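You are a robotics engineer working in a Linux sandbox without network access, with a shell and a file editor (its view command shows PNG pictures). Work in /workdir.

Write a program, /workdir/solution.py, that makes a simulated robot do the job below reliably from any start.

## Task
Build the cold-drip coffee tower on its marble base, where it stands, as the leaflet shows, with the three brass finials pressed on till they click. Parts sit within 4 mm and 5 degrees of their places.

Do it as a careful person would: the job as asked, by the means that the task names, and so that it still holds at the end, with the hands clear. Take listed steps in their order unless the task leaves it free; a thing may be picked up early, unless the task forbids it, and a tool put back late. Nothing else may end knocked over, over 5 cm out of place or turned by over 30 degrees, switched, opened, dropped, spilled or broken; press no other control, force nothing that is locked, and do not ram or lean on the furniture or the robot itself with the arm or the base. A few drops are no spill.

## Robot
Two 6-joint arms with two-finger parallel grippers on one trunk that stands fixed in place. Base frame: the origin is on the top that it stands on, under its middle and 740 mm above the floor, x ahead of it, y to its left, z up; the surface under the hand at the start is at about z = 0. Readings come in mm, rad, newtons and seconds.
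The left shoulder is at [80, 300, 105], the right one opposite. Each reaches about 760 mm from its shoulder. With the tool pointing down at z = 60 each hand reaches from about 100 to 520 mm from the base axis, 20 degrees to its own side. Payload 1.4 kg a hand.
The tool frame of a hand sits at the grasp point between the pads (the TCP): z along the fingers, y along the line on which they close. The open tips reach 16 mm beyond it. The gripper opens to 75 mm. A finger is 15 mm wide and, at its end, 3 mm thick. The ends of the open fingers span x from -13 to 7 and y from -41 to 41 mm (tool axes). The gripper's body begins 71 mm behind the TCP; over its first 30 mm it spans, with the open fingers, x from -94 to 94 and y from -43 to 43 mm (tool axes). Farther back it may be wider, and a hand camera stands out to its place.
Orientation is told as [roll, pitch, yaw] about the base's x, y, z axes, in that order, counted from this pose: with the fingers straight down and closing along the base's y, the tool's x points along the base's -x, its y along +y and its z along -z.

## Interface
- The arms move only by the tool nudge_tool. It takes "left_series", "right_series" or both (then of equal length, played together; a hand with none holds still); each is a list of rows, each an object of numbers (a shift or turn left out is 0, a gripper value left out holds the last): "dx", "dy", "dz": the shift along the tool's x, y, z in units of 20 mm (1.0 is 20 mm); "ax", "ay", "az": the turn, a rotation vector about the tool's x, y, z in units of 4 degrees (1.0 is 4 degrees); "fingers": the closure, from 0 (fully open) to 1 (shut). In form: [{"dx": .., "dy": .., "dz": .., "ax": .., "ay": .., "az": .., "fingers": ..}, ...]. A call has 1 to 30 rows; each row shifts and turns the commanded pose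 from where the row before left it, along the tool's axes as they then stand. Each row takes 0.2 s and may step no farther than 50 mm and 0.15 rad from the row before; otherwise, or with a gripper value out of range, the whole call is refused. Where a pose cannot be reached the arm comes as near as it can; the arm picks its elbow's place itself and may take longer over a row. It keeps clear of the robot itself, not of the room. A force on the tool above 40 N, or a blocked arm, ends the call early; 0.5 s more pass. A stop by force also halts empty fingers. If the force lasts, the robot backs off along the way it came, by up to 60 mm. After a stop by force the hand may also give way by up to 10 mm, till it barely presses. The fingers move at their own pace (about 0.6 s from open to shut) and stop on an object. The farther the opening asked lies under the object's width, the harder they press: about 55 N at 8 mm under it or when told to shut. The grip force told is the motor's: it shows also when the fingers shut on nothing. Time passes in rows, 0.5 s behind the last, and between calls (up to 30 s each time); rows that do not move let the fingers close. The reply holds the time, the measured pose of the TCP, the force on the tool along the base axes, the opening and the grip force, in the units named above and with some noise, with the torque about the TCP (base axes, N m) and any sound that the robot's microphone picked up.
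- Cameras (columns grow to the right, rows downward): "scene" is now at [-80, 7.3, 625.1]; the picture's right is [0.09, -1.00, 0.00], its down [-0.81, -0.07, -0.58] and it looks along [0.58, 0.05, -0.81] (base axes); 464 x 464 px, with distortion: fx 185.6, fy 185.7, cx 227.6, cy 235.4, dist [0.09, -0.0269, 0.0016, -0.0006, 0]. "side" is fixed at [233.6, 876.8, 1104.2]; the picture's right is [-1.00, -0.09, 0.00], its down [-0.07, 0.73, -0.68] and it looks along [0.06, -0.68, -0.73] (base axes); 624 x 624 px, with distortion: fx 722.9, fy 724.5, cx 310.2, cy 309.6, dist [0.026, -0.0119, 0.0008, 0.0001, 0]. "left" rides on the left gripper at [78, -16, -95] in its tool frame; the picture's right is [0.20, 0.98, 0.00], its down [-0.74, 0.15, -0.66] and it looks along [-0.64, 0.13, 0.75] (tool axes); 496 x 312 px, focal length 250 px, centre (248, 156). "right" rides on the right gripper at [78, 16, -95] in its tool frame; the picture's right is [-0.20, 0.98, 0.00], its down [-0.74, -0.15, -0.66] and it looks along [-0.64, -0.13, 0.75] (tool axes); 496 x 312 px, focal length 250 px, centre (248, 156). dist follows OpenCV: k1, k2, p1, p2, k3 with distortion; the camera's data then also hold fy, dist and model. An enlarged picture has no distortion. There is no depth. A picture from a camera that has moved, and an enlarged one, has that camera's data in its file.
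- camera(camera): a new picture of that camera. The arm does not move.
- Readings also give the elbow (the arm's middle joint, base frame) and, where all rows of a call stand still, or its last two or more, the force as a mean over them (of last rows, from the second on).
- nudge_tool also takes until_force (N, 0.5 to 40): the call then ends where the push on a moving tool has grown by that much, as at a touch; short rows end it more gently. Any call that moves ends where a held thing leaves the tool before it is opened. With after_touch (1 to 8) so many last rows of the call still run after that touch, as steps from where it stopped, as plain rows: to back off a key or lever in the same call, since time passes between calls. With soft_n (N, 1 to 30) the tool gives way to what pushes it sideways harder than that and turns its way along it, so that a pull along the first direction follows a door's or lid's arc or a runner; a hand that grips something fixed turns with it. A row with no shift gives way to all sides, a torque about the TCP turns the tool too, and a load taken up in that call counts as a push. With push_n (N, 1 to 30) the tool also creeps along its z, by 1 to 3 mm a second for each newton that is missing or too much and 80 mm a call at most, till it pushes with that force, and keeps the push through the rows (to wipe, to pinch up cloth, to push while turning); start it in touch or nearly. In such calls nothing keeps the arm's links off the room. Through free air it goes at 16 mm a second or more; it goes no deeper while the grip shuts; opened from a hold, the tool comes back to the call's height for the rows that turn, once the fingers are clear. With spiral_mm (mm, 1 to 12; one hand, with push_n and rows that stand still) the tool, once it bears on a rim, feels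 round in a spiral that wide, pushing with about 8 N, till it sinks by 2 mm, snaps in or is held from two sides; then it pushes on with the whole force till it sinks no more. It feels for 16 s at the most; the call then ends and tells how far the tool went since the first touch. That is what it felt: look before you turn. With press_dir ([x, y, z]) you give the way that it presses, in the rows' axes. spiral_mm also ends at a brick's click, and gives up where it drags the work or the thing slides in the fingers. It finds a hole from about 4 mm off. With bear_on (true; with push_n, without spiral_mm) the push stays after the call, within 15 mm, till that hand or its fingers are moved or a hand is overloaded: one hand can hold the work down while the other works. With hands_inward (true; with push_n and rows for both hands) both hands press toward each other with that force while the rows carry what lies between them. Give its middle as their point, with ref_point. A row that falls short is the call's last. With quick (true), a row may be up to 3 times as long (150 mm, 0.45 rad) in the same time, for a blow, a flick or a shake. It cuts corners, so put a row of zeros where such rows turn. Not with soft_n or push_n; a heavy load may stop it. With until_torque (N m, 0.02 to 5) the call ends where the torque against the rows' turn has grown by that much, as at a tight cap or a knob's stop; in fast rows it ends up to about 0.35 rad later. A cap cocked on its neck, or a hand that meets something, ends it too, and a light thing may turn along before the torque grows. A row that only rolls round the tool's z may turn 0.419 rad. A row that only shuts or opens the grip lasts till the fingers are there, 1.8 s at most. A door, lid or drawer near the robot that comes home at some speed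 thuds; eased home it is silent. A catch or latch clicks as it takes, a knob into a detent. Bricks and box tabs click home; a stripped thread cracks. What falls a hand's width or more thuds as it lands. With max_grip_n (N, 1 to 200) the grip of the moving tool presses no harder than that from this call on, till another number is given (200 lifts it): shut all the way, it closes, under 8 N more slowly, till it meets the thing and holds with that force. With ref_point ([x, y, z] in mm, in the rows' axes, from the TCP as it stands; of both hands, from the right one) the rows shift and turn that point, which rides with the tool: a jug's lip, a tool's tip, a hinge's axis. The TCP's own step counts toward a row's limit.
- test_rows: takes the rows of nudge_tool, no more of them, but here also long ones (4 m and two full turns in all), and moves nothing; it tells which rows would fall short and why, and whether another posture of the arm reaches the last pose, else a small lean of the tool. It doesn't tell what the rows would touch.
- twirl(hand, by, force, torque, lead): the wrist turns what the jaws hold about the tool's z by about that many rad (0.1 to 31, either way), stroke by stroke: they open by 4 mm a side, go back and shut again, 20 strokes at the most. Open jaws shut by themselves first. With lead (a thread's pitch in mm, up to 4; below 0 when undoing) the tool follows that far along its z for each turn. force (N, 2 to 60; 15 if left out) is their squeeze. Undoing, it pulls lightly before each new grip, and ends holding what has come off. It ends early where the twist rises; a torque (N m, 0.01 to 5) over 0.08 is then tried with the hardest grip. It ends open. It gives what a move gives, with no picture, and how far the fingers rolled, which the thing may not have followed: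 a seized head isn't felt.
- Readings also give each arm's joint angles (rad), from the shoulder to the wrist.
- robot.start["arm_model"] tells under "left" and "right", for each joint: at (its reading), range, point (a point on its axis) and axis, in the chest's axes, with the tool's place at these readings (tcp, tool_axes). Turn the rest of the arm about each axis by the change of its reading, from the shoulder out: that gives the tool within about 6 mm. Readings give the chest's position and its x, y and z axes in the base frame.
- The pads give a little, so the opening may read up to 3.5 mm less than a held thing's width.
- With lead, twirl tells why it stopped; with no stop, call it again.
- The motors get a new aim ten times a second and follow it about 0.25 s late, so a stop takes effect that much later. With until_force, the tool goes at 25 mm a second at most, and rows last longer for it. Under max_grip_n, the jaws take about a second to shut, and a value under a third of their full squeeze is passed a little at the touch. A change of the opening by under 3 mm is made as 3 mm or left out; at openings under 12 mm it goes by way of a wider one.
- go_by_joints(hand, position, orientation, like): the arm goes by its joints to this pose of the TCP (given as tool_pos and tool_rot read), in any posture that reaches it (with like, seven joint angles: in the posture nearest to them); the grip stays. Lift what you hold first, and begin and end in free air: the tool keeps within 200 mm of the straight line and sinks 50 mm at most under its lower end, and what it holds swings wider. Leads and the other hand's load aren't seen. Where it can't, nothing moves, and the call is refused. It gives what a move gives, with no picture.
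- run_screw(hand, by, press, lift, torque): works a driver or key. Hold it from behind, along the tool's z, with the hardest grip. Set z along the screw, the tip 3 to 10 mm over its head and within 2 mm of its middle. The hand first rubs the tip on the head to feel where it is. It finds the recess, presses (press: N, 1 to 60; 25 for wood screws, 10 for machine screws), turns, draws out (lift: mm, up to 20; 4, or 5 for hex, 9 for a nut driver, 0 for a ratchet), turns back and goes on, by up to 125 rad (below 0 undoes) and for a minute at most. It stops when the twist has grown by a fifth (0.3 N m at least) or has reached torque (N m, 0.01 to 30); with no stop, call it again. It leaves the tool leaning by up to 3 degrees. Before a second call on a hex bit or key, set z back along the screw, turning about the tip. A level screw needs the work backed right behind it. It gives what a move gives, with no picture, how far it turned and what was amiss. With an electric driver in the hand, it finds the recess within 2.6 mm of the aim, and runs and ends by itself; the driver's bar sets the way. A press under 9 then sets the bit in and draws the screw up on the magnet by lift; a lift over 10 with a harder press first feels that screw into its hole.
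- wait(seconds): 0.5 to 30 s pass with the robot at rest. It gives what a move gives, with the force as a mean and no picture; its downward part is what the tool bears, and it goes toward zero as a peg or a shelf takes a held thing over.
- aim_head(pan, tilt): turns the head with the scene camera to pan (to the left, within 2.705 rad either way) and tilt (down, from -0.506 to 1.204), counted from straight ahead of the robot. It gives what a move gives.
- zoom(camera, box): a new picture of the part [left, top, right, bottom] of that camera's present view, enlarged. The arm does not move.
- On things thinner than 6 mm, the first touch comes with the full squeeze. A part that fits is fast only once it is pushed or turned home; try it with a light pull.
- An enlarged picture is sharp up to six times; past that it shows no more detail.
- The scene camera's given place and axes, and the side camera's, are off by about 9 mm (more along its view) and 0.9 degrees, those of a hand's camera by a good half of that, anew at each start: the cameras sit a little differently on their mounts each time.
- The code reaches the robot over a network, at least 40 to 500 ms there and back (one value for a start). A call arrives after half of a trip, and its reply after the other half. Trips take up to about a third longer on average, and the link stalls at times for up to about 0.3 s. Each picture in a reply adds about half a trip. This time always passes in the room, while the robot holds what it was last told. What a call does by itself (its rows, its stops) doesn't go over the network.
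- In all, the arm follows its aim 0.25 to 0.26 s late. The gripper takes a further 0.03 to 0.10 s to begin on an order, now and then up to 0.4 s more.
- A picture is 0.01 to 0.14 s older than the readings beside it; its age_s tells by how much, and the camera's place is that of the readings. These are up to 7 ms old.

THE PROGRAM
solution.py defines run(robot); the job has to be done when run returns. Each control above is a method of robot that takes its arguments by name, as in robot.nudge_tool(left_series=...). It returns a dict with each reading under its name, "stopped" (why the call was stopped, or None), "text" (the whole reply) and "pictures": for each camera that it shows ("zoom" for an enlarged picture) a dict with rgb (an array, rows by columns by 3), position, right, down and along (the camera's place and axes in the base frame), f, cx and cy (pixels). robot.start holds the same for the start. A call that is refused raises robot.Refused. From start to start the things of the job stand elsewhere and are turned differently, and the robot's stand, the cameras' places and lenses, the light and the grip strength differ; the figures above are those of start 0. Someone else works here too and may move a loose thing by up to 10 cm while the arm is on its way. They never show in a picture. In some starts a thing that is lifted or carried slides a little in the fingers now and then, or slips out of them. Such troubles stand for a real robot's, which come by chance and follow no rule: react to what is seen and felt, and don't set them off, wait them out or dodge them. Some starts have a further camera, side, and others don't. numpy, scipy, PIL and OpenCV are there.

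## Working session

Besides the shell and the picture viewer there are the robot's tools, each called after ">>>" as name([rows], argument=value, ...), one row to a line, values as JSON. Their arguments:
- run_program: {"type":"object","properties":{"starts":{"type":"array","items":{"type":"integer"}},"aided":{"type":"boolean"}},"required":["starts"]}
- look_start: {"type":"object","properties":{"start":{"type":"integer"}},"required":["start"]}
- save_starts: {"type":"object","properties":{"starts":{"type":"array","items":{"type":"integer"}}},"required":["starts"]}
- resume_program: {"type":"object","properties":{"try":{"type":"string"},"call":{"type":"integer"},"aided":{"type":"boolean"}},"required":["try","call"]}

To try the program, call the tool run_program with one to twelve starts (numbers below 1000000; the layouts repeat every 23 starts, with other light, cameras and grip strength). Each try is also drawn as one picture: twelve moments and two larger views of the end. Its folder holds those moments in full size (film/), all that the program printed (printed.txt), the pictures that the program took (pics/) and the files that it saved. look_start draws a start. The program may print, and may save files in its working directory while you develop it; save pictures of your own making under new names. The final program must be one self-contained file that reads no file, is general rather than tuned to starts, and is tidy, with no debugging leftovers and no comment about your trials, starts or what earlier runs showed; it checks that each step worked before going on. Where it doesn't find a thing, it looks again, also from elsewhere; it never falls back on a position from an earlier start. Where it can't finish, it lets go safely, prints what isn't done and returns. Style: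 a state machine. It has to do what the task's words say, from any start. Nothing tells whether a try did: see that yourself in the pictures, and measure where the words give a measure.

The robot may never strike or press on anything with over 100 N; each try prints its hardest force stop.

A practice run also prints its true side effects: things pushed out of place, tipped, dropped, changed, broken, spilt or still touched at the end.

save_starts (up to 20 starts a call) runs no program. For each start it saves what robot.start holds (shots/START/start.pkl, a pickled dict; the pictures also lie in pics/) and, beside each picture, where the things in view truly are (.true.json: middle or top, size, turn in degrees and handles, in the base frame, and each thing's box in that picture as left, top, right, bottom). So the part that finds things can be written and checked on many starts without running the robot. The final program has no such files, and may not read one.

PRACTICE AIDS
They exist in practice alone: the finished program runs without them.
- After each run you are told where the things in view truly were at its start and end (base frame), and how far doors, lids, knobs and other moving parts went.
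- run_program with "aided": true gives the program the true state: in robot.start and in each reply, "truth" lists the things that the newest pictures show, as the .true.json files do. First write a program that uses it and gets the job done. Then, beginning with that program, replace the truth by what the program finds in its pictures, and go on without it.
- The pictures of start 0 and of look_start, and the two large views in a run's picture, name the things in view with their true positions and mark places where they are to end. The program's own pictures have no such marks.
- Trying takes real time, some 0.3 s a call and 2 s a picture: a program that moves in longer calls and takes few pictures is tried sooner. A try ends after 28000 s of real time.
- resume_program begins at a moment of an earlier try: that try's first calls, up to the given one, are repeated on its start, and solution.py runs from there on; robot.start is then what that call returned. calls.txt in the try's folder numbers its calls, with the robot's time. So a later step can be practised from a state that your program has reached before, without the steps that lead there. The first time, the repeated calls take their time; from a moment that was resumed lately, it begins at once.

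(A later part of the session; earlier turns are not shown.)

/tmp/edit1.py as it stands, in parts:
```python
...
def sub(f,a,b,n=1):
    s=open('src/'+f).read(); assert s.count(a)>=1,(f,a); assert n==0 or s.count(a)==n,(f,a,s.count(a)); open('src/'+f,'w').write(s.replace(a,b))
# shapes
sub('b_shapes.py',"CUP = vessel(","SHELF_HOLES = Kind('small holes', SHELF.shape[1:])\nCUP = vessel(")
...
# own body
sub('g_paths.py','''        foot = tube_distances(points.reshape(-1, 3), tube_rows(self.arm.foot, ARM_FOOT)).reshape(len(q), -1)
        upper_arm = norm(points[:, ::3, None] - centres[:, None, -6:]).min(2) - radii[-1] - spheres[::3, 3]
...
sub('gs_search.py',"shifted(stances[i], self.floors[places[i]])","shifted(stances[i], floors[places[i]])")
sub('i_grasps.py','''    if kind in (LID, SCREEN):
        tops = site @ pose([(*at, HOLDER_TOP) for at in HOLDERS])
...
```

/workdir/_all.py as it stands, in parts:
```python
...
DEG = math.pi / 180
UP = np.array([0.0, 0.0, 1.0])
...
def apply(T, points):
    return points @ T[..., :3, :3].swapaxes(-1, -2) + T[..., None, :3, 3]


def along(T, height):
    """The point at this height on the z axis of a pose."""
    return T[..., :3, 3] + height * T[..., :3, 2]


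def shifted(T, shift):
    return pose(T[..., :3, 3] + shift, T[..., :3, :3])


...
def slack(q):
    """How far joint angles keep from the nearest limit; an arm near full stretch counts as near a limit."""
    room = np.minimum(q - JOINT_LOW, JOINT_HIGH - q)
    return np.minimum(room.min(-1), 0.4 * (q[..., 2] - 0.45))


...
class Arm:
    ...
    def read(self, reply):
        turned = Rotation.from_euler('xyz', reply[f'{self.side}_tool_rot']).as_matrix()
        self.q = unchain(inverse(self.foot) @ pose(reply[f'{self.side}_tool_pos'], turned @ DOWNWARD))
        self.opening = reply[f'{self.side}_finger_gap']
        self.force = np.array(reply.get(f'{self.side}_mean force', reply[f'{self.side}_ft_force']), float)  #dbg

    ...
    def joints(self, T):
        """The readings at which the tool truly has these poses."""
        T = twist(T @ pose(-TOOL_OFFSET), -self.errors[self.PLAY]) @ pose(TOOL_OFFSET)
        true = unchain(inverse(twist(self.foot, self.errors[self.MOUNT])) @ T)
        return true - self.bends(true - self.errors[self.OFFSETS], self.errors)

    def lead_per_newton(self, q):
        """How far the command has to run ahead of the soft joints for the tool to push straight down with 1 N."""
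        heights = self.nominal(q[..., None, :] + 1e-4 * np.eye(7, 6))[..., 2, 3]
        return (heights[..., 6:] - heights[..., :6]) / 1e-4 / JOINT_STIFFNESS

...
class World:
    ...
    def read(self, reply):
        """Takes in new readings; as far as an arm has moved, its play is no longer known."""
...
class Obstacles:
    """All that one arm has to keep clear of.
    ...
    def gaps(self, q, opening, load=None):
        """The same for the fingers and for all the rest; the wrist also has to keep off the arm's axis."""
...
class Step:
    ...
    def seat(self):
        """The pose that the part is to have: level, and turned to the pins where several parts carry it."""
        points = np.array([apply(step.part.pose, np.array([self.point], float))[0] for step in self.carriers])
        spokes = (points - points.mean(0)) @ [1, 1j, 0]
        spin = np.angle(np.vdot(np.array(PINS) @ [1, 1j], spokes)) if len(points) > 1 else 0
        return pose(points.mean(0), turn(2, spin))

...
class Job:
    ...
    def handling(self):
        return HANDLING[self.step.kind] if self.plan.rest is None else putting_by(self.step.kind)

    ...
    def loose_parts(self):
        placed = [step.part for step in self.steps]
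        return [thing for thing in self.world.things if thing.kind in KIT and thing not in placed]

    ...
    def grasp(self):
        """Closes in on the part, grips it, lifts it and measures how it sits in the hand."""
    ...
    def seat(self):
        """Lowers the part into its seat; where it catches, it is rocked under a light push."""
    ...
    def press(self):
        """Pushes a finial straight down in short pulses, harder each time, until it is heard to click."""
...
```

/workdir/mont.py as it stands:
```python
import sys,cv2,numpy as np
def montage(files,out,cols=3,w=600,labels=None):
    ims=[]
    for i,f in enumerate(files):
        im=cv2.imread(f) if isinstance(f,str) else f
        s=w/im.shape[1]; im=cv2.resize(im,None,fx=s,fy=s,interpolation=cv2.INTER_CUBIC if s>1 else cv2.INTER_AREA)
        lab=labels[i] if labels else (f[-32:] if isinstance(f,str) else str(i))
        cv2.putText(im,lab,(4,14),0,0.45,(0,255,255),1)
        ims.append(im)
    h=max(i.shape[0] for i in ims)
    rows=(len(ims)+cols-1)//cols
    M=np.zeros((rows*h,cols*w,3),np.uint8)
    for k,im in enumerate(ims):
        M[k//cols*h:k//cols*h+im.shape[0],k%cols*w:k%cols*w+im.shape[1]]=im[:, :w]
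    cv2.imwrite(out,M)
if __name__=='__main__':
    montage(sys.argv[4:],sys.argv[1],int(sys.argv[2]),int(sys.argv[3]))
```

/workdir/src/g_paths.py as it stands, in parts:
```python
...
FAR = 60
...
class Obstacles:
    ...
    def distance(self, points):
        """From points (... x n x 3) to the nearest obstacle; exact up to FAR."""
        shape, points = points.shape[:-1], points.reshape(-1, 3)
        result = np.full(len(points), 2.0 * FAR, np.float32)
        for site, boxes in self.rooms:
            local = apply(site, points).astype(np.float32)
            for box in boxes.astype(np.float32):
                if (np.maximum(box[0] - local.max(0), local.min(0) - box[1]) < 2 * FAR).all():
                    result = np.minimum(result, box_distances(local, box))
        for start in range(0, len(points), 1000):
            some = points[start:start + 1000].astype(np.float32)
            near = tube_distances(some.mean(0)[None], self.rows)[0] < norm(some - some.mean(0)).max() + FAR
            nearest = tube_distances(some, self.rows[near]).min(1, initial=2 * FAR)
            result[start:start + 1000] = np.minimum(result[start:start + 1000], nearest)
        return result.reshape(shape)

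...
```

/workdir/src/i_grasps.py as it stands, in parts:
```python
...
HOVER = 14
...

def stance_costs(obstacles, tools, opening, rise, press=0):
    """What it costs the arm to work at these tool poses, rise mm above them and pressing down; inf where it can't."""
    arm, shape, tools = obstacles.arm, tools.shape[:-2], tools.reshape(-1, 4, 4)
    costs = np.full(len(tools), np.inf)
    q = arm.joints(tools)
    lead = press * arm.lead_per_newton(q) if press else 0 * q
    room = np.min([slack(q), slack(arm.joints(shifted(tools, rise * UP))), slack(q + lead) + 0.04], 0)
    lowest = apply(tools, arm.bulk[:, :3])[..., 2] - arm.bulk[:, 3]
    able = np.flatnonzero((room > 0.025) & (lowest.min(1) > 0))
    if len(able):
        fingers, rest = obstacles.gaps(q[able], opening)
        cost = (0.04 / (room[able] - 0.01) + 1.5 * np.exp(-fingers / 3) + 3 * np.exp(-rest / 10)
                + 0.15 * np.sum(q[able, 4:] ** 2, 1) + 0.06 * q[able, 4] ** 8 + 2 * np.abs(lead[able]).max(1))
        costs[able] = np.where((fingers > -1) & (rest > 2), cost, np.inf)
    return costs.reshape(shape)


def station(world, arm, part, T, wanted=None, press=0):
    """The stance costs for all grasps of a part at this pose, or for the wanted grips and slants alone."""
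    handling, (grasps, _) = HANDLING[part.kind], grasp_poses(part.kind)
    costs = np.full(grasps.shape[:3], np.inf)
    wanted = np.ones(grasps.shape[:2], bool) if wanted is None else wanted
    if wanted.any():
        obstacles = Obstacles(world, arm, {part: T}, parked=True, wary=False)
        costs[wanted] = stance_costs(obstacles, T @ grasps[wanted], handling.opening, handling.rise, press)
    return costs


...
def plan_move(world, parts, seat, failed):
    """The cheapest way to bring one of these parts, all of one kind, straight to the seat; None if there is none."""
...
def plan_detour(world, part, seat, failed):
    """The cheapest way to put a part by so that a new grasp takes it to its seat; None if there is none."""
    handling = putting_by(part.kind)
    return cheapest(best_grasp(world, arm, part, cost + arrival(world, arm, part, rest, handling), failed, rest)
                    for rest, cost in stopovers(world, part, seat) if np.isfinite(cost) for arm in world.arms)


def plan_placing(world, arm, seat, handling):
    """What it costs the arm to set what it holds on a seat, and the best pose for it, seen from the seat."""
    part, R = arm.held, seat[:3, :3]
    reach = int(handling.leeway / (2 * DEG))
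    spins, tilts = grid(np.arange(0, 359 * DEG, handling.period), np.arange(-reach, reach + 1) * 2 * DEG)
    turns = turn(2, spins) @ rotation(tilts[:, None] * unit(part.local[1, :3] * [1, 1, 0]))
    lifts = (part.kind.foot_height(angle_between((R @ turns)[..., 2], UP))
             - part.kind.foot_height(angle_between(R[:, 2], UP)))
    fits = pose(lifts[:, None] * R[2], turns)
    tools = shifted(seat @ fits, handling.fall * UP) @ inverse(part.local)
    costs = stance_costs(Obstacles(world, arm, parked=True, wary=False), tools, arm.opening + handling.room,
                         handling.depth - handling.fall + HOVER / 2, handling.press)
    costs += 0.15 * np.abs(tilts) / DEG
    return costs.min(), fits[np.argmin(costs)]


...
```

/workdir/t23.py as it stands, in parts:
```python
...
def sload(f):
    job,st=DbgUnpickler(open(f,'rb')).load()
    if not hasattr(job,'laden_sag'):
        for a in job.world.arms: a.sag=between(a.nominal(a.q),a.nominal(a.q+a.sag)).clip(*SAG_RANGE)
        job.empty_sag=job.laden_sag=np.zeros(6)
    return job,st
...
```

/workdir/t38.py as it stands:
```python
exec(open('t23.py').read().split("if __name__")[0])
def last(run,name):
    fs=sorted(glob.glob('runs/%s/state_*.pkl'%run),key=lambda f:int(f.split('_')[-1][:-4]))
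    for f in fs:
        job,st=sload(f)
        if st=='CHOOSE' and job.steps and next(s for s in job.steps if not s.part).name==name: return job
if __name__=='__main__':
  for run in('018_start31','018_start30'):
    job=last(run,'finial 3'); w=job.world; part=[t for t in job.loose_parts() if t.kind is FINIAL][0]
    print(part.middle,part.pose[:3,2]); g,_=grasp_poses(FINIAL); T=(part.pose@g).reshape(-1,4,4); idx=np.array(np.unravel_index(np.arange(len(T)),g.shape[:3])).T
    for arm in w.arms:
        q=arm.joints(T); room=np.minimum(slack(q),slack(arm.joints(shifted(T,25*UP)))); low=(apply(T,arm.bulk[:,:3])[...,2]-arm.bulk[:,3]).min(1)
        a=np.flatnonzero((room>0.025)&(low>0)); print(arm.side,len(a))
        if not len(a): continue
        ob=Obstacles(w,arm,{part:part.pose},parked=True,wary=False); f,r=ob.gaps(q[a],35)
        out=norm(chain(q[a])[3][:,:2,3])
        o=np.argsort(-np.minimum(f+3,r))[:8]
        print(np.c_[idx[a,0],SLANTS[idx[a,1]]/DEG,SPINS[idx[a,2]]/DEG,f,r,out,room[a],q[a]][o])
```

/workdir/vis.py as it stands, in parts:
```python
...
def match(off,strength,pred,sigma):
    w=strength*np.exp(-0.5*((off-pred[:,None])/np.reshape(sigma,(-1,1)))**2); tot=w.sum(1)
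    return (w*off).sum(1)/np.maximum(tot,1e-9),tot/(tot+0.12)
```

```bash
cd /workdir && cat > t60.py <<'E'
import glob,re,sys,collections
def seats(pattern):
    for f in sorted(glob.glob(pattern)):
        name=None; cur=None
        for l in open(f):
            m=re.match(r'([a-z ]+?)( \d)? (left|right) cost.*slant (-?\d+).*rest (\S+)',l)
            if m: name=m.group(1); full=name+(m.group(2) or '')+' '+m.group(3)[0]+m.group(4); rest=m.group(5)!='False'
            if l.startswith('[SEAT]'): cur=dict(run=f.split('/')[1],name=name,full=full,rows=[],ok=True,call=l.split('=')[-1].strip()); continue
            if cur is not None:
                m=re.match(r'   (aim|push) (\S+) reads \[(.*?)\] \[(.*?)\] F \[(.*?)\]',l)
                if m: cur['rows'].append((m.group(1),float(m.group(2)),[float(x) for x in m.group(3).split()],[float(x) for x in m.group(5).split()]))
                if l.startswith('SETBACK'): cur['ok']=False
                if 'mat:' in l and 'lock' in l: cur['by']=True
                if l.startswith('['):
                    if not cur.get('by') and cur['rows']: yield cur
                    cur=None
if __name__=='__main__':
    S=[s for p in sys.argv[1:] for s in seats('runs/%s*/log.txt'%p)]
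    T=collections.defaultdict(collections.Counter)
    for s in S:
        pushes=[r[1] for r in s['rows'] if r[0]=='push']
        T[s['name']]['fail' if not s['ok'] else pushes[-1] if pushes else 0]+=1
    for k,c in T.items(): print(k,dict(sorted(c.items(),key=lambda x:str(x[0]))))
    for s in S:
        if 'post' in s['name'] and (not s['ok'] or any(r[0]=='push' for r in s['rows'])) and '-v' in sys.argv:
            print(s['run'][4:],s['call'],s['full'],'ok' if s['ok'] else 'FAIL',' '.join('%s(%.1f,%.1f,%.1f)'%('' if r[0]=='aim' else 'p%g'%r[1],*r[2]) for r in s['rows'][:6]))
E
python t60.py 020 021 025; python t60.py 025 -v | tail -n +11 | cut -c1-190
```

```text
carafe {0: 35}
long post {0: 62, 0.75: 16, 1.5: 18, 3.0: 9, 'fail': 12}
lower shelf {0: 30, 0.75: 5}
brew cup {0: 34, 'fail': 1}
filter disc {0: 34}
drip screen {0: 34}
short post {0: 96, 0.75: 5, 1.5: 1, 'fail': 1}
upper shelf {0: 31, 0.75: 3, 'fail': 1}
finial {0: 97, 0.75: 4}
water tank {0: 13, 0.75: 18, 4.5: 1, 'fail': 3}
lid {0: 32}
lid {0: 9}
start113 274 long post 2 l60 FAIL (0.7,-0.9,11.2) (0.5,-0.1,8.8) (3.8,-1.6,8.3) p0.75(0.4,-0.5,10.1) p1.5(-1.2,-0.8,10.0) p3(-2.8,0.1,10.1)
start69 180 long post 3 l65 ok (-0.1,0.5,10.1) (0.2,0.2,9.2) (0.5,-2.2,8.9) p0.75(0.0,0.1,6.3) p0.75(-0.6,-0.3,4.6) p0.75(-0.5,0.2,3.0)
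start69 220 long post 2 l60 ok (0.3,-0.8,10.1) (0.7,-0.9,9.7) (2.6,-1.3,9.1) p0.75(-0.8,0.1,8.8) p1.5(-3.5,2.5,2.6) p1.5(-3.4,2.3,-0.3)
start70 176 long post 3 l60 ok (-0.2,-0.0,10.5) (0.3,-0.9,9.9) p0.75(-1.4,-0.0,6.6) p0.75(-1.0,0.4,4.0) p0.75(-1.5,0.2,2.1) p0.75(-1.4,0.3,0.5)
start73 191 long post 1 r55 ok (1.0,0.4,10.4) (0.7,0.5,9.1) (1.4,0.4,8.7) p0.75(0.1,-0.7,6.7) p0.75(0.2,-0.5,3.7) p0.75(-0.3,-0.2,1.4)
start73 278 long post 2 l60 FAIL (0.2,-1.2,10.4) (4.8,-2.4,10.5) (6.4,-3.6,10.3) p0.75(-3.5,1.4,10.5) p1.5(-3.8,1.3,10.4) p3(-4.1,2.9,9.9)
start73 302 long post 2 l60 FAIL (0.6,-0.1,9.3) (1.6,-0.4,9.1) (3.9,-1.1,8.8) p0.75(1.2,0.6,10.5) p1.5(-0.7,-0.7,10.3) p3(-1.0,1.3,10.0)
start73 326 long post 2 l60 FAIL (1.0,0.1,9.5) (1.1,-0.3,9.4) (4.1,-2.6,9.2) p0.75(-0.8,0.0,10.4) p1.5(-2.7,0.0,10.5) p3(-2.3,2.0,10.3)
start75 196 long post 1 l50 ok (0.4,-0.9,9.4) (0.9,-0.1,9.0) (2.1,-1.2,8.4) p0.75(0.6,0.2,4.9) p0.75(0.5,-0.0,2.7) p0.75(0.4,-0.3,-0.4)
start76 225 long post 2 l60 ok (-0.6,0.5,10.7) (0.9,0.4,9.3) (2.1,-1.0,8.9) p0.75(0.3,-0.4,7.3) p1.5(0.5,-0.3,5.5) p1.5(0.4,0.0,4.4)
start76 493 short post 2 r60 FAIL (0.4,-0.2,8.4) (0.2,0.2,3.5) (1.7,1.2,0.8) (3.7,3.5,0.9)
start76 526 short post 2 r60 ok (1.3,2.0,11.7) (2.4,3.3,11.6) p0.75(-1.4,-2.9,8.8) p0.75(-2.4,-3.4,6.3) p0.75(-2.1,-2.8,3.8) p0.75(-1.2,-3.0,0.9)
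start76 569 short post 3 r55 ok (0.6,0.5,10.4) (1.0,1.5,10.0) (3.9,2.1,10.0) p0.75(-3.0,-1.4,6.4) p0.75(-2.6,-2.0,3.7) p0.75(-1.7,-1.8,0.4)
start78 145 long post 1 r50 ok (-0.3,0.6,10.2) (2.1,3.0,10.0) (3.0,3.8,9.7) p0.75(-2.3,-4.3,10.3) p1.5(0.1,-3.6,8.4) p1.5(-1.3,-2.4,5.0)
start78 194 long post 3 l65 ok (0.6,0.1,10.5) (2.0,-1.1,10.0) p0.75(-1.2,1.6,4.7) p0.75(-1.7,1.2,1.2) p0.75(-0.8,1.1,-0.4)
start78 233 long post 2 l60 FAIL (-0.1,0.8,9.9) (1.1,-0.4,9.0) (4.2,-1.0,8.3) p0.75(0.8,0.6,10.1) p1.5(-3.1,0.1,10.2) p3(-2.9,1.3,9.7)
start78 257 long post 2 l60 FAIL (0.6,-0.6,9.6) (1.4,-0.5,9.1) (4.9,-1.1,8.5) p0.75(-0.8,1.0,10.2) p1.5(-2.1,-2.0,10.2) p3(-2.7,-0.1,9.5)
start78 283 long post 2 l60 ok (0.5,-0.4,9.4) (2.4,-0.7,9.1) (4.6,-2.3,8.6) p0.75(0.2,0.7,10.5) p1.5(-1.8,1.1,8.9) p3(-5.4,3.5,0.9)
start84 185 long post 3 l60 ok (0.2,-0.9,10.3) (1.6,-1.4,9.7) (1.7,-2.1,9.3) p0.75(0.2,-0.8,7.4) p0.75(0.1,-0.6,6.6) p1.5(-0.0,-0.7,4.3)
start84 229 long post 2 l60 ok (0.7,-0.2,9.4) (1.3,-0.4,9.0) (3.1,-1.7,8.7) p0.75(0.6,0.1,10.1) p1.5(-3.6,1.0,4.6) p1.5(-3.1,1.4,1.4)
start87 231 long post 3 l65 ok (0.4,-0.1,9.4) (1.5,-1.1,9.5) (3.8,-3.1,9.1) p0.75(-0.2,-1.6,10.7) p1.5(-1.8,-1.6,10.9) p3(-2.6,2.0,5.4)
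start87 276 long post 2 l60 FAIL (-0.1,-0.7,9.6) (1.3,0.1,9.3) (4.3,-1.1,9.0) p0.75(-0.8,-0.2,10.5) p1.5(-1.2,-1.1,10.5) p3(-3.0,0.1,10.4)
start87 300 long post 2 l60 FAIL (1.0,0.1,9.4) (3.0,-1.3,9.4) (4.5,-1.7,8.8) p0.75(-1.0,0.6,10.5) p1.5(-2.7,-0.7,10.5) p3(-3.5,0.4,10.1)
start98 279 long post 2 l60 ok (-0.7,0.5,9.9) (0.7,-0.7,9.3) (1.8,-0.8,8.9) p0.75(1.1,0.1,9.2) p1.5(-1.5,0.9,2.9) p1.5(-1.1,1.5,0.3)
```

```bash
cd /workdir && cat exp1.py | head -30; python - <<'E'
exec(open('/tmp/edit1.py').read().split('# shapes')[0])
sub('i_grasps.py','''def stance_costs(obstacles, tools, opening, rise, press=0):
    """What it costs the arm to work at these tool poses, rise mm above them and pressing down; inf where it can't."""
    arm, shape, tools = obstacles.arm, tools.shape[:-2], tools.reshape(-1, 4, 4)
    costs = np.full(len(tools), np.inf)
    q = arm.joints(tools)
    lead = press * arm.lead_per_newton(q) if press else 0 * q
    room = np.min([slack(q), slack(arm.joints(shifted(tools, rise * UP))), slack(q + lead) + 0.04], 0)
    lowest = apply(tools, arm.bulk[:, :3])[..., 2] - arm.bulk[:, 3]
    able = np.flatnonzero((room > 0.025) & (lowest.min(1) > 0))
    if len(able):
        fingers, rest = obstacles.gaps(q[able], opening)
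        cost = (0.04 / (room[able] - 0.01) + 1.5 * np.exp(-fingers / 3) + 3 * np.exp(-rest / 10)
                + 0.15 * np.sum(q[able, 4:] ** 2, 1) + 0.06 * q[able, 4] ** 8 + 2 * np.abs(lead[able]).max(1))
        costs[able] = np.where((fingers > -1) & (rest > 2), cost, np.inf)
    return costs.reshape(shape)
''','''def stance_costs(world, arm, part, T, tools, opening, rise, press=0):
    """What it costs the arm to work at these tool poses on a part at the pose T; inf where it can't.

    From there it has to be able to raise the part by rise mm, and to press it down with a force of press.
    """
    shape, tools = tools.shape[:-2], tools.reshape(-1, 4, 4)
    costs = np.full(len(tools), np.inf)
    q, raised = arm.joints(tools), [arm.joints(shifted(tools, share * rise * UP)) for share in (0.5, 1)]
    lead = press * arm.lead_per_newton(q) if press else 0 * q
    room = np.min([slack(q), slack(raised[-1]), slack(q + lead) + 0.04], 0)
    lowest = apply(tools, arm.bulk[:, :3])[..., 2] - arm.bulk[:, 3]
    able = np.flatnonzero((room > 0.025) & (lowest.min(1) > 0))
    fingers, rest = np.zeros((2, len(tools)))
    fingers[able], rest[able] = Obstacles(world, arm, {part: T}, parked=True, wary=False).gaps(q[able], opening)
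    overhead = Obstacles(world, arm, {part: None}, parked=True, wary=False)
    able = able[(fingers[able] > -1) & (rest[able] > 2)]
    for above in raised:
        rest[able] = np.minimum(rest[able], overhead.gaps(above[able], opening)[1])
    able = able[rest[able] > 2]
    costs[able] = (0.04 / (room[able] - 0.01) + 1.5 * np.exp(-fingers[able] / 3) + 3 * np.exp(-rest[able] / 10)
                   + 0.15 * np.sum(q[able, 4:] ** 2, 1) + 0.06 * q[able, 4] ** 8 + 2 * np.abs(lead[able]).max(1))
    return costs.reshape(shape)
''')
sub('i_grasps.py','''        obstacles = Obstacles(world, arm, {part: T}, parked=True, wary=False)
        costs[wanted] = stance_costs(obstacles, T @ grasps[wanted], handling.opening, handling.rise, press)
''','''        costs[wanted] = stance_costs(world, arm, part, T, T @ grasps[wanted], handling.opening, handling.rise, press)
''')
sub('i_grasps.py','''    costs = stance_costs(Obstacles(world, arm, parked=True, wary=False), tools, arm.opening + handling.room,
                         handling.depth - handling.fall + HOVER / 2, handling.press)
''','''    costs = stance_costs(world, arm, part, None, tools, arm.opening + handling.room,
                         handling.depth - handling.fall + HOVER / 2, handling.press)
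''')
E
cat > t61.py <<'E'
exec(open('t38.py').read().split("if __name__=='__main__':\n  for run")[0])
def show(p,part):
    if not p: return None
    return '%s cost %.1f grip z %.0f slant %.0f rest %s'%(p.arm.side,p.cost,along(p.grasp,0)[2],math.atan2(-p.grasp[2,0],-p.grasp[2,2])/DEG,None if p.rest is None else (p.rest[:3,3].round(),p.rest[:3,2]))
if __name__=='__main__':
  for f in ('025_start75/state_776','025_start98/state_764','025_start72/state_284'):
    job,_=sload('runs/%s.pkl'%f); w=job.world; step=next(s for s in job.steps if not s.part); part=[t for t in job.loose_parts() if t.kind is step.kind][0]
    t0=time.process_time(); p=plan_move(w,[part],step.seat(),[]); t1=time.process_time(); d=plan_detour(w,part,step.seat(),[])
    print(f,show(p,part),'|',show(d,part),'cpu',round(t1-t0,1),round(time.process_time()-t1,1))
E
python t61.py
```

```text
def run(robot):
    job=Job(robot); job.rise(); w=job.world; out=[]
    rng=np.random.default_rng(1)
    for arm in w.arms:
        job.hands.set_fingers(arm, 35)
        job.hands.call('wait',seconds=0.5)
        n=0
        while n<220:
            q=rng.uniform(JOINT_LOW+0.05,JOINT_HIGH-0.05); q[0]=rng.uniform(-1.3,1.3)
            T=chain(q)[-1]; r=norm(T[:2,3])
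            if not(60<r<290 and 5<T[2,3]<300 and T[2,2]<0.2 and norm(chain(q)[3][:2,3])>70 and chain(q)[3][:2,3]@[np.cos(q[0]),np.sin(q[0])]>0): continue
            sp=arm.hand_spheres(35); pts=apply(T,sp[:,:3])
            if (pts[:,2]-sp[:,3]).min()<-5: continue
            c,rad=arm.link_spheres(q); P=apply(arm.tool(q),sp[:,:3])
            g=min((norm(P[:,None]-c[-6:]).min(1)-40-sp[:,3]).min(),(tube_distances(P,tube_rows(arm.foot,ARM_FOOT))[:,0]-sp[:,3]).min())
            if g>35: continue
            n+=1
            way=arm.command+(q-arm.command)*(1-np.linspace(1,0,31)**1.6)[:,None]
            poses=arm.nominal(way)
            steps = between(pose(), inverse(poses[:-1]) @ poses[1:]) / np.repeat([20, 4 * DEG], 3)
            rows = [dict(zip(('dx', 'dy', 'dz', 'ax', 'ay', 'az'), map(float, step))) for step in steps]
            try: text=robot.test_rows(**{arm.side+'_series':rows})['text']
            except robot.Refused as e: text='REFUSED '+str(e)
            out.append((arm.side,way,text))
    pickle.dump(out,open('probe.pkl','wb'))
    print(out[0][2][:600]); print(out[1][2][:600])Traceback (most recent call last):
  File "/workdir/t61.py", line 8, in <module>
    t0=time.process_time(); p=plan_move(w,[part],step.seat(),[]); t1=time.process_time(); d=plan_detour(w,part,step.seat(),[])
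                              ~~~~~~~~~^^^^^^^^^^^^^^^^^^^^^^^^^
  File "/workdir/_all.py", line 1668, in plan_move
    plans += [best_grasp(world, arm, part, onward, failed) for part in parts]
              ~~~~~~~~~~^^^^^^^^^^^^^^^^^^^^^^^^^^^^^^^^^^
  File "/workdir/_all.py", line 1655, in best_grasp
    costs = onward + preference[..., None] + station(world, arm, part, part.pose, np.isfinite(onward).any(2))
                                             ~~~~~~~^^^^^^^^^^^^^^^^^^^^^^^^^^^^^^^^^^^^^^^^^^^^^^^^^^^^^^^^^
  File "/workdir/_all.py", line 1640, in station
    costs[wanted] = stance_costs(world, arm, part, T, T @ grasps[wanted], handling.opening, handling.rise, press)
                    ~~~~~~~~~~~~^^^^^^^^^^^^^^^^^^^^^^^^^^^^^^^^^^^^^^^^^^^^^^^^^^^^^^^^^^^^^^^^^^^^^^^^^^^^^^^^^
  File "/workdir/_all.py", line 1623, in stance_costs
    fingers[able], rest[able] = Obstacles(world, arm, {part: T}, parked=True, wary=False).gaps(q[able], opening)
                                ~~~~~~~~~~~~~~~~~~~~~~~~~~~~~~~~~~~~~~~~~~~~~~~~~~~~~~~~~~~~~~^^^^^^^^^^^^^^^^^^
  File "/workdir/_all.py", line 1086, in gaps
    gaps = self.distance(np.concatenate([points, centres], 1)) - np.r_[spheres[:, 3], radii]
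           ~~~~~~~~~~~~~^^^^^^^^^^^^^^^^^^^^^^^^^^^^^^^^^^^^^^
  File "/workdir/_all.py", line 1067, in distance
    if (np.maximum(box[0] - local.max(0), local.min(0) - box[1]) < 2 * FAR).all():
                            ~~~~~~~~~^^^
    return umr_maximum(a, axis, None, out, keepdims, initial, where)
ValueError: zero-size array to reduction operation maximum which has no identity
```

```bash
cd /workdir && python - <<'E'
exec(open('/tmp/edit1.py').read().split('# shapes')[0])
sub('g_paths.py','''            local = apply(site, points).astype(np.float32)
            for box in boxes.astype(np.float32):
                if (np.maximum(box[0] - local.max(0), local.min(0) - box[1]) < 2 * FAR).all():
''','''            local = apply(site, points).astype(np.float32)
            for box in boxes.astype(np.float32) if len(points) else ():
                if (np.maximum(box[0] - local.max(0), local.min(0) - box[1]) < 2 * FAR).all():
''')
sub('g_paths.py','''            local = apply(site, points).astype(np.float32)
            for box in boxes.astype(np.float32) if len(points) else ():
                if (np.maximum(box[0] - local.max(0), local.min(0) - box[1]) < 2 * FAR).all():
''','''            local = apply(site, points).astype(np.float32)
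            low, high = local.min(0, initial=np.inf), local.max(0, initial=-np.inf)
            for box in boxes.astype(np.float32):
                if (np.maximum(box[0] - high, low - box[1]) < 2 * FAR).all():
''')
sub('i_grasps.py','''    if wanted.any():
        costs[wanted] = stance''','''    costs[wanted] = stance''')
E
python t61.py
```

```text
025_start75/state_776 right cost 5.1 grip z 68 slant 90 rest None | right cost 2.8 grip z 68 slant 105 rest (array([ 208., -253.,   28.]), array([0., 1., 0.])) cpu 0.5 19.2
025_start98/state_764 right cost 5.3 grip z 68 slant 90 rest None | right cost 2.8 grip z 68 slant 105 rest (array([ 210., -251.,   28.]), array([0., 1., 0.])) cpu 0.5 19.0
025_start72/state_284 None | None cpu 0.4 19.6
```

```bash
cd /workdir && cat runs/02[015]_*/log.txt | grep -E "^[a-z].* (left|right) cost" | sed -E 's/ [0-9]? ?(left|right) cost ([0-9.]+).*rest (F|\[).*/ \2 \3/' | awk '{c=$(NF-1); r=$NF; $NF=""; $(NF-1)=""; k=$0 r; n[k]++; if(c>3) h[k]=h[k] " " c} END{for(k in n) print k, n[k], h[k]}'; for s in 52 29 6; do grep -h "^water tank" runs/0*_start$s/log.txt | cut -c1-150; done
```

```text
water tank  F 35  4.8 5.0
filter disc  F 36 
long post  F 106 
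carafe  F 37 
lid  F 41  3.6 3.7 4.4 4.5 3.6 4.4 3.6 3.6 3.9 5.0 3.5 4.2 3.5 3.7 3.6 3.3 4.3 5.2 3.5 3.6 4.0 3.6 3.1 5.0
finial  F 116  3.3 3.7 3.2 7.2 3.1 3.2 3.2 3.3 5.1 3.2
brew cup  F 35 
short post  F 102 
drip screen  F 35  3.1 3.2 3.3
upper shelf  F 40  3.2 3.7
lower shelf  F 35 
finial  [ 3  6.0 6.8 5.9
lid  [ 5  3.3 3.3 3.1 3.3 3.2
water tank right cost 1.5 slant 80 from [ 464. -302.   35.] [ 0.28  0.96 -0.01] rest False
water tank right cost 4.7 slant 105 from [ 474. -272.   35.] [-0.28 -0.96  0.01] rest Falsegrep: runs/0*_start6/log.txt: No such file or directory
```

```bash
cd /workdir/runs/025_start98 && sed -n "865,940p" log.txt | cut -c1-150 | grep -v "steer\|trial"; cd /workdir; python mont.py v/m1.png 3 600 runs/025_start98/v2{28,29,30,31,32,33,34,35,36}.jpg
```

```text
SETBACK water tank the part does not go into its place
[RECOVER] t=1581 cpu=335 call=870
   WIDE water tank 0.52 0.78 [-11.4  -6.5   7.3] [-8.2 -5.4 -0.2] 
   v231 r lock None water:0.78
[CARRY] t=1585 cpu=339 call=874
   RELOCK 0.7871213440503025 [-3.36 24.19 11.36  0.01 -0.03  0.1 ]
   v232 r lock 0.79 water:0.78 mat:0.83
[SEAT] t=1608 cpu=343 call=879
   v233 r lock 0.76 water:0.79 mat:0.83
   v234 l lock None 
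   offset [-0.5  0.2  6. ] [-0.1 -0.2 -0.6] F [ 0.52  0.31 -0.83] doubt 1.22
   aim -2.1 reads [-0.4 -0.1 -1. ] [ 0.1 -0.3  0.1] F [ 0.2 -0.4  1.9]
   v235 r lock 0.76 water:0.77 mat:0.86
   v236 l lock None 
   offset [-0.6 -0.3 -0.9] [-0.1 -0.4 -0. ] F [ 0.03 -0.2   1.89] doubt 1.29
[RELEASE] t=1621 cpu=345 call=892
[CHECK] t=1626 cpu=345 call=895
   v237 r lock 0.68 water:0.78 mat:0.66
   v238 l lock None 
   offset [ 0.4 -0.4 -1.8] [ 0.8  0.1 -1.1] F [-0.18  0.29 -0.1 ] doubt 0.82
[CHOOSE] t=1627 cpu=346 call=898
water tank right cost 1.1 slant 70 from [ 211. -198.   27.] [0.02 1.   0.01] rest False
[REACH] t=1627 cpu=347 call=898
   v239 r lock 0.78 water:0.82
[GRASP] t=1633 cpu=348 call=901
   v240 r lock 0.81 water:0.82
   gap 56.0 for 56
   v241 r lock None water:0.75
   in hand [-0.7 -1.1 -1.7] [ 0.5 -1.2 -1. ] gap 56.0
[CARRY] t=1644 cpu=348 call=909
   !! stopped in row 17 (right hand): the held thing left the tool; the commanded pose is now the measured one {'heard': 'thud'} ['heard: thud']
SETBACK water tank the right arm was stopped on its way
[RECOVER] t=1650 cpu=350 call=910
[CHOOSE] t=1652 cpu=350 call=911
[FIND] t=1652 cpu=350 call=911
   set_921 3
   v242 r lock 0.75 
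   v243 r lock 0.75 
   v244 r lock 0.75 
   set_973 16
   RELOCK 0.583627692356172 [ 8.87  7.77 -4.77 -0.    0.04  0.11]
   v245 l lock 0.67 
   v246 l lock 0.66 water:0.73
   v247 l lock 0.77 
   v248 l lock 0.81 
   v249 l lock 0.86 
   v250 l lock None 
   v251 l lock 0.79 
   v252 l lock 0.75 water:0.79
   v253 r lock 0.69 
   v254 r lock 0.66 
   v255 r lock 0.76 
   v256 r lock 0.81 
   v257 r lock 0.86 
   v258 r lock None 
   v259 r lock 0.77 
   v260 r lock 0.74 water:0.77
[CHOOSE] t=1781 cpu=373 call=973
SETBACK water tank no grasp serves
```

View /workdir/v/m1.png

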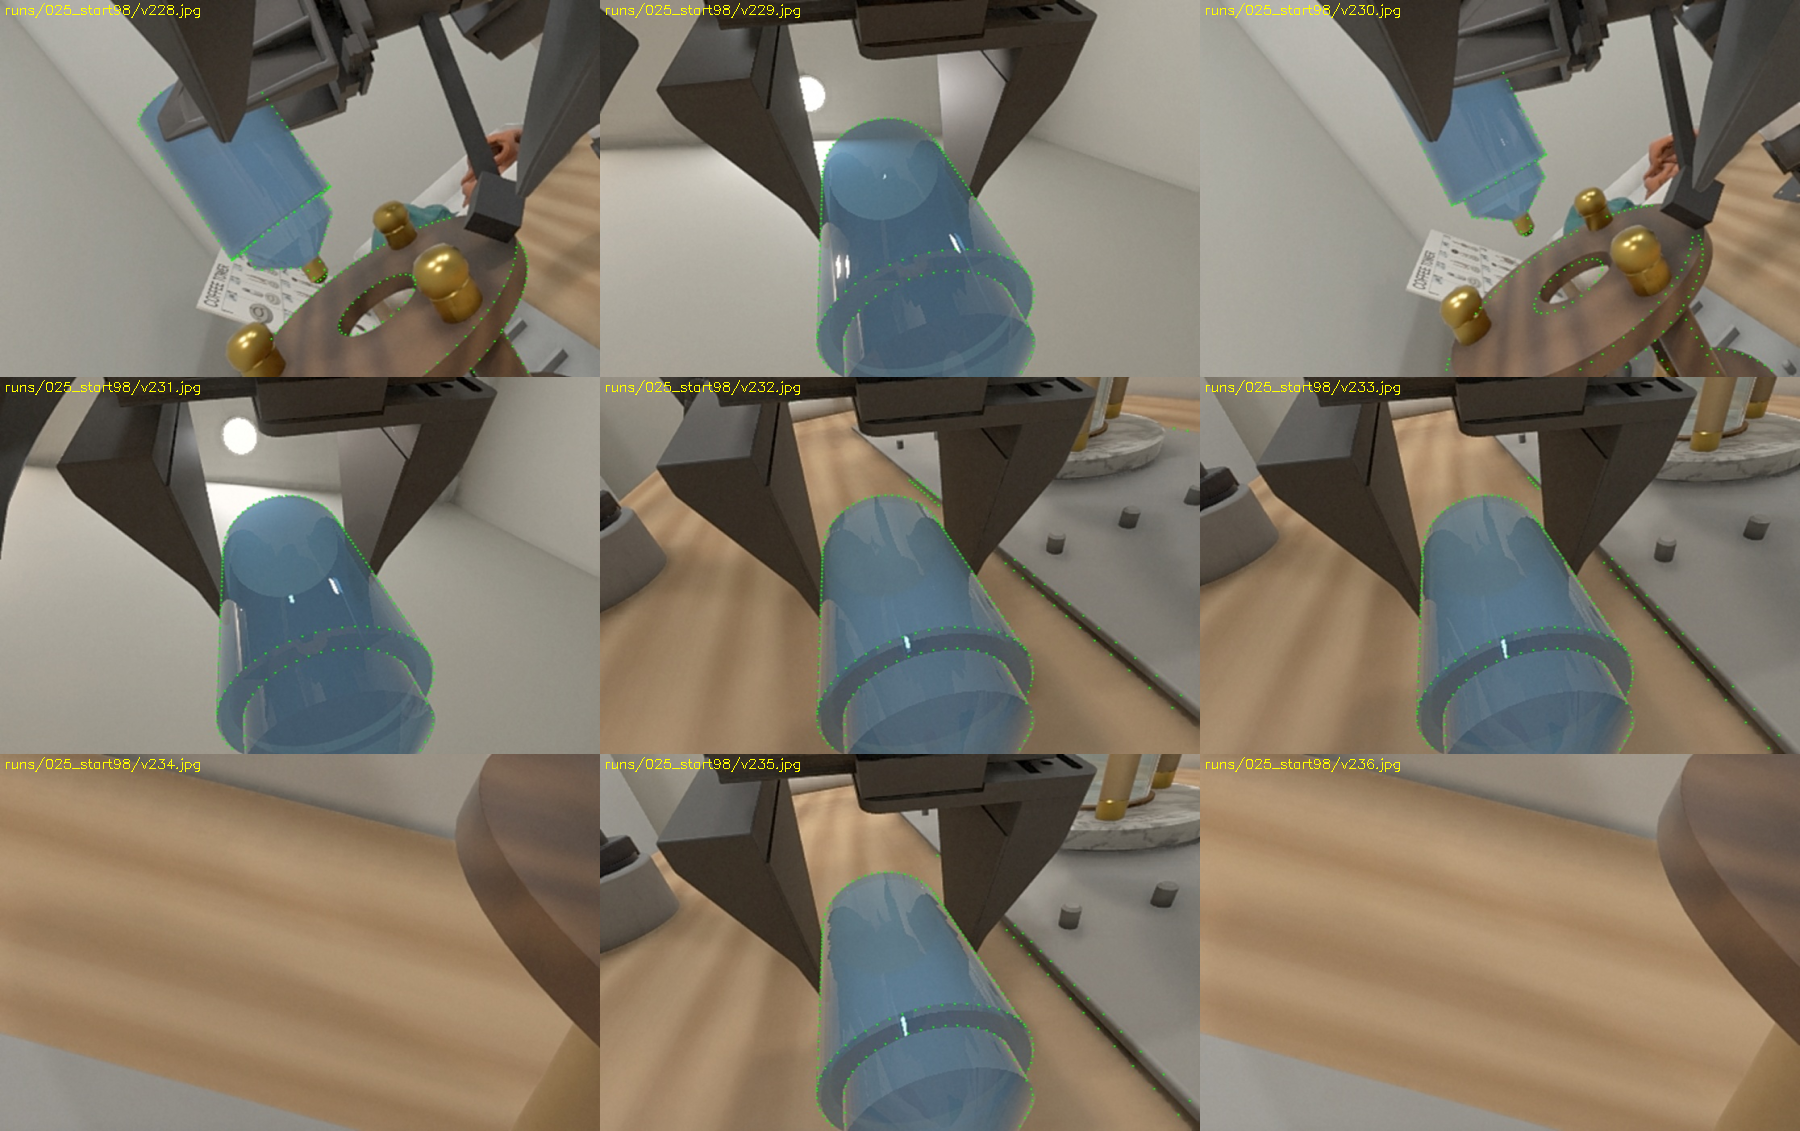

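```bash
cd /workdir && for f in runs/0{18,20,21,25}_*/log.txt; do awk -v f=$f '/ (left|right) cost/{p=$0} /^\[/{st=$1} /left the tool/{print substr(f,6,13), st, substr(p,1,80), substr($0,7,28), ($0~/thud/?"thud":"")}' $f; done; ls -d runs/0{18,20,21,25}_* | wc -l; grep -n "no grasp" runs/025_start98/log.txt | head -1;  ls runs/025_start98/rows_*
```

```text
018_start24/l [REACH] lid right cost 3.6 slant 45 from [ 645. -365.   15.] [0. 0. 1.] rest False stopped in row 1 (right hand 
018_start30/l [REACH] filter disc left cost 1.7 slant 40 from [544. 343.  32.] [-0.01 -0.01  1.  ] res stopped in row 1 (left hand) 
018_start36/l [CARRY] short post 2 left cost 0.7 slant 60 from [357. -87.  71.] [0.01 0.   1.  ] rest  stopped in row 9 (left hand) thud
018_start36/l [CARRY] finial 1 left cost 2.3 slant 80 from [223. -58.  13.] [-0.04 -0.99  0.11] rest F stopped in row 8 (left hand) 
018_start38/l [CARRY] finial 1 left cost 2.1 slant 75 from [230. 279.  12.] [ 0.62 -0.78  0.09] rest F stopped in row 15 (left hand thud
018_start38/l [CARRY] finial 1 right cost 2.4 slant 75 from [234.   3.  11.] [-0.29  0.95  0.1 ] rest  stopped in row 10 (right han 
018_start44/l [CARRY] carafe left cost 0.7 slant 45 from [456. 261.  52.] [ 0.02 -0.02  1.  ] rest Fal stopped in row 10 (left hand 
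020_start48/l [CARRY] finial 2 left cost 2.1 slant 90 from [212. -95.  12.] [ 0.47 -0.87  0.11] rest F stopped in row 6 (left hand) 
020_start56/l [REACH] lid right cost 3.7 slant 50 from [ 501. -243.   24.] [-0.    0.01  1.  ] rest Fa stopped in row 1 (right hand 
020_start57/l [CARRY] water tank right cost 1.0 slant 70 from [ 510. -164.   68.] [-0. -0.  1.] rest F stopped in row 5 (right hand 
020_start62/l [REACH] lid right cost 3.6 slant 50 from [ 544. -258.   23.] [0.01 0.   1.  ] rest False stopped in row 1 (right hand 
020_start64/l [GRASP] upper shelf left cost 0.8 slant 40 from [ 315. -175.   26.] [0.01 0.   1.  ] res stopped in row 3 (left hand) 
020_start64/l [CARRY] finial 1 left cost 2.1 slant 65 from [187. 209.  13.] [0.88 0.46 0.1 ] rest Fals stopped in row 21 (left hand thud
020_start68/l [CARRY] upper shelf left cost 1.2 slant 45 from [ 369. -224.   25.] [0.01 0.   1.  ] res stopped in row 10 (left hand 
021_start49/l [CARRY] upper shelf right cost 1.6 slant 50 from [ 355. -269.   25.] [0. 0. 1.] rest Fal stopped in row 9 (right hand 
021_start49/l [CARRY] finial 3 right cost 2.4 slant 100 from [229. 136.  13.] [-0.34  0.93  0.12] rest stopped in row 18 (right han thud
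021_start53/l [REACH] filter disc left cost 1.6 slant 40 from [543. 341.  32.] [-0.   -0.01  1.  ] res stopped in row 1 (left hand) 
021_start53/l [GRASP] upper shelf right cost 1.5 slant 45 from [ 348. -274.   25.] [0. 0. 1.] rest Fal stopped in row 7 (right hand 
021_start53/l [CARRY] upper shelf right cost 1.5 slant 45 from [ 343. -272.   26.] [0.01 0.   1.  ] re stopped in row 4 (right hand 
021_start53/l [CARRY] finial 1 right cost 2.7 slant 70 from [217. -76.  12.] [ 0.35 -0.93  0.07] rest  stopped in row 1 (right hand 
021_start55/l [CARRY] carafe left cost 0.7 slant 25 from [447. 264.  53.] [ 0.02 -0.01  1.  ] rest Fal stopped in row 13 (left hand 
021_start55/l [CARRY] drip screen right cost 1.9 slant 45 from [ 558. -184.    9.] [0.02 0.01 1.  ] re stopped in row 7 (right hand 
021_start55/l [CARRY] finial 2 left cost 3.2 slant 85 from [179. 234.  13.] [-0.79 -0.6   0.13] rest F stopped in row 13 (left hand 
025_start98/l [CARRY] water tank right cost 1.1 slant 70 from [ 211. -198.   27.] [0.02 1.   0.01] res stopped in row 17 (right han thud
47
940:SETBACK water tank no grasp serves
runs/025_start98/rows_675.pkl
runs/025_start98/rows_716.pkl
runs/025_start98/rows_758.pkl
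runs/025_start98/rows_910.pkl
```

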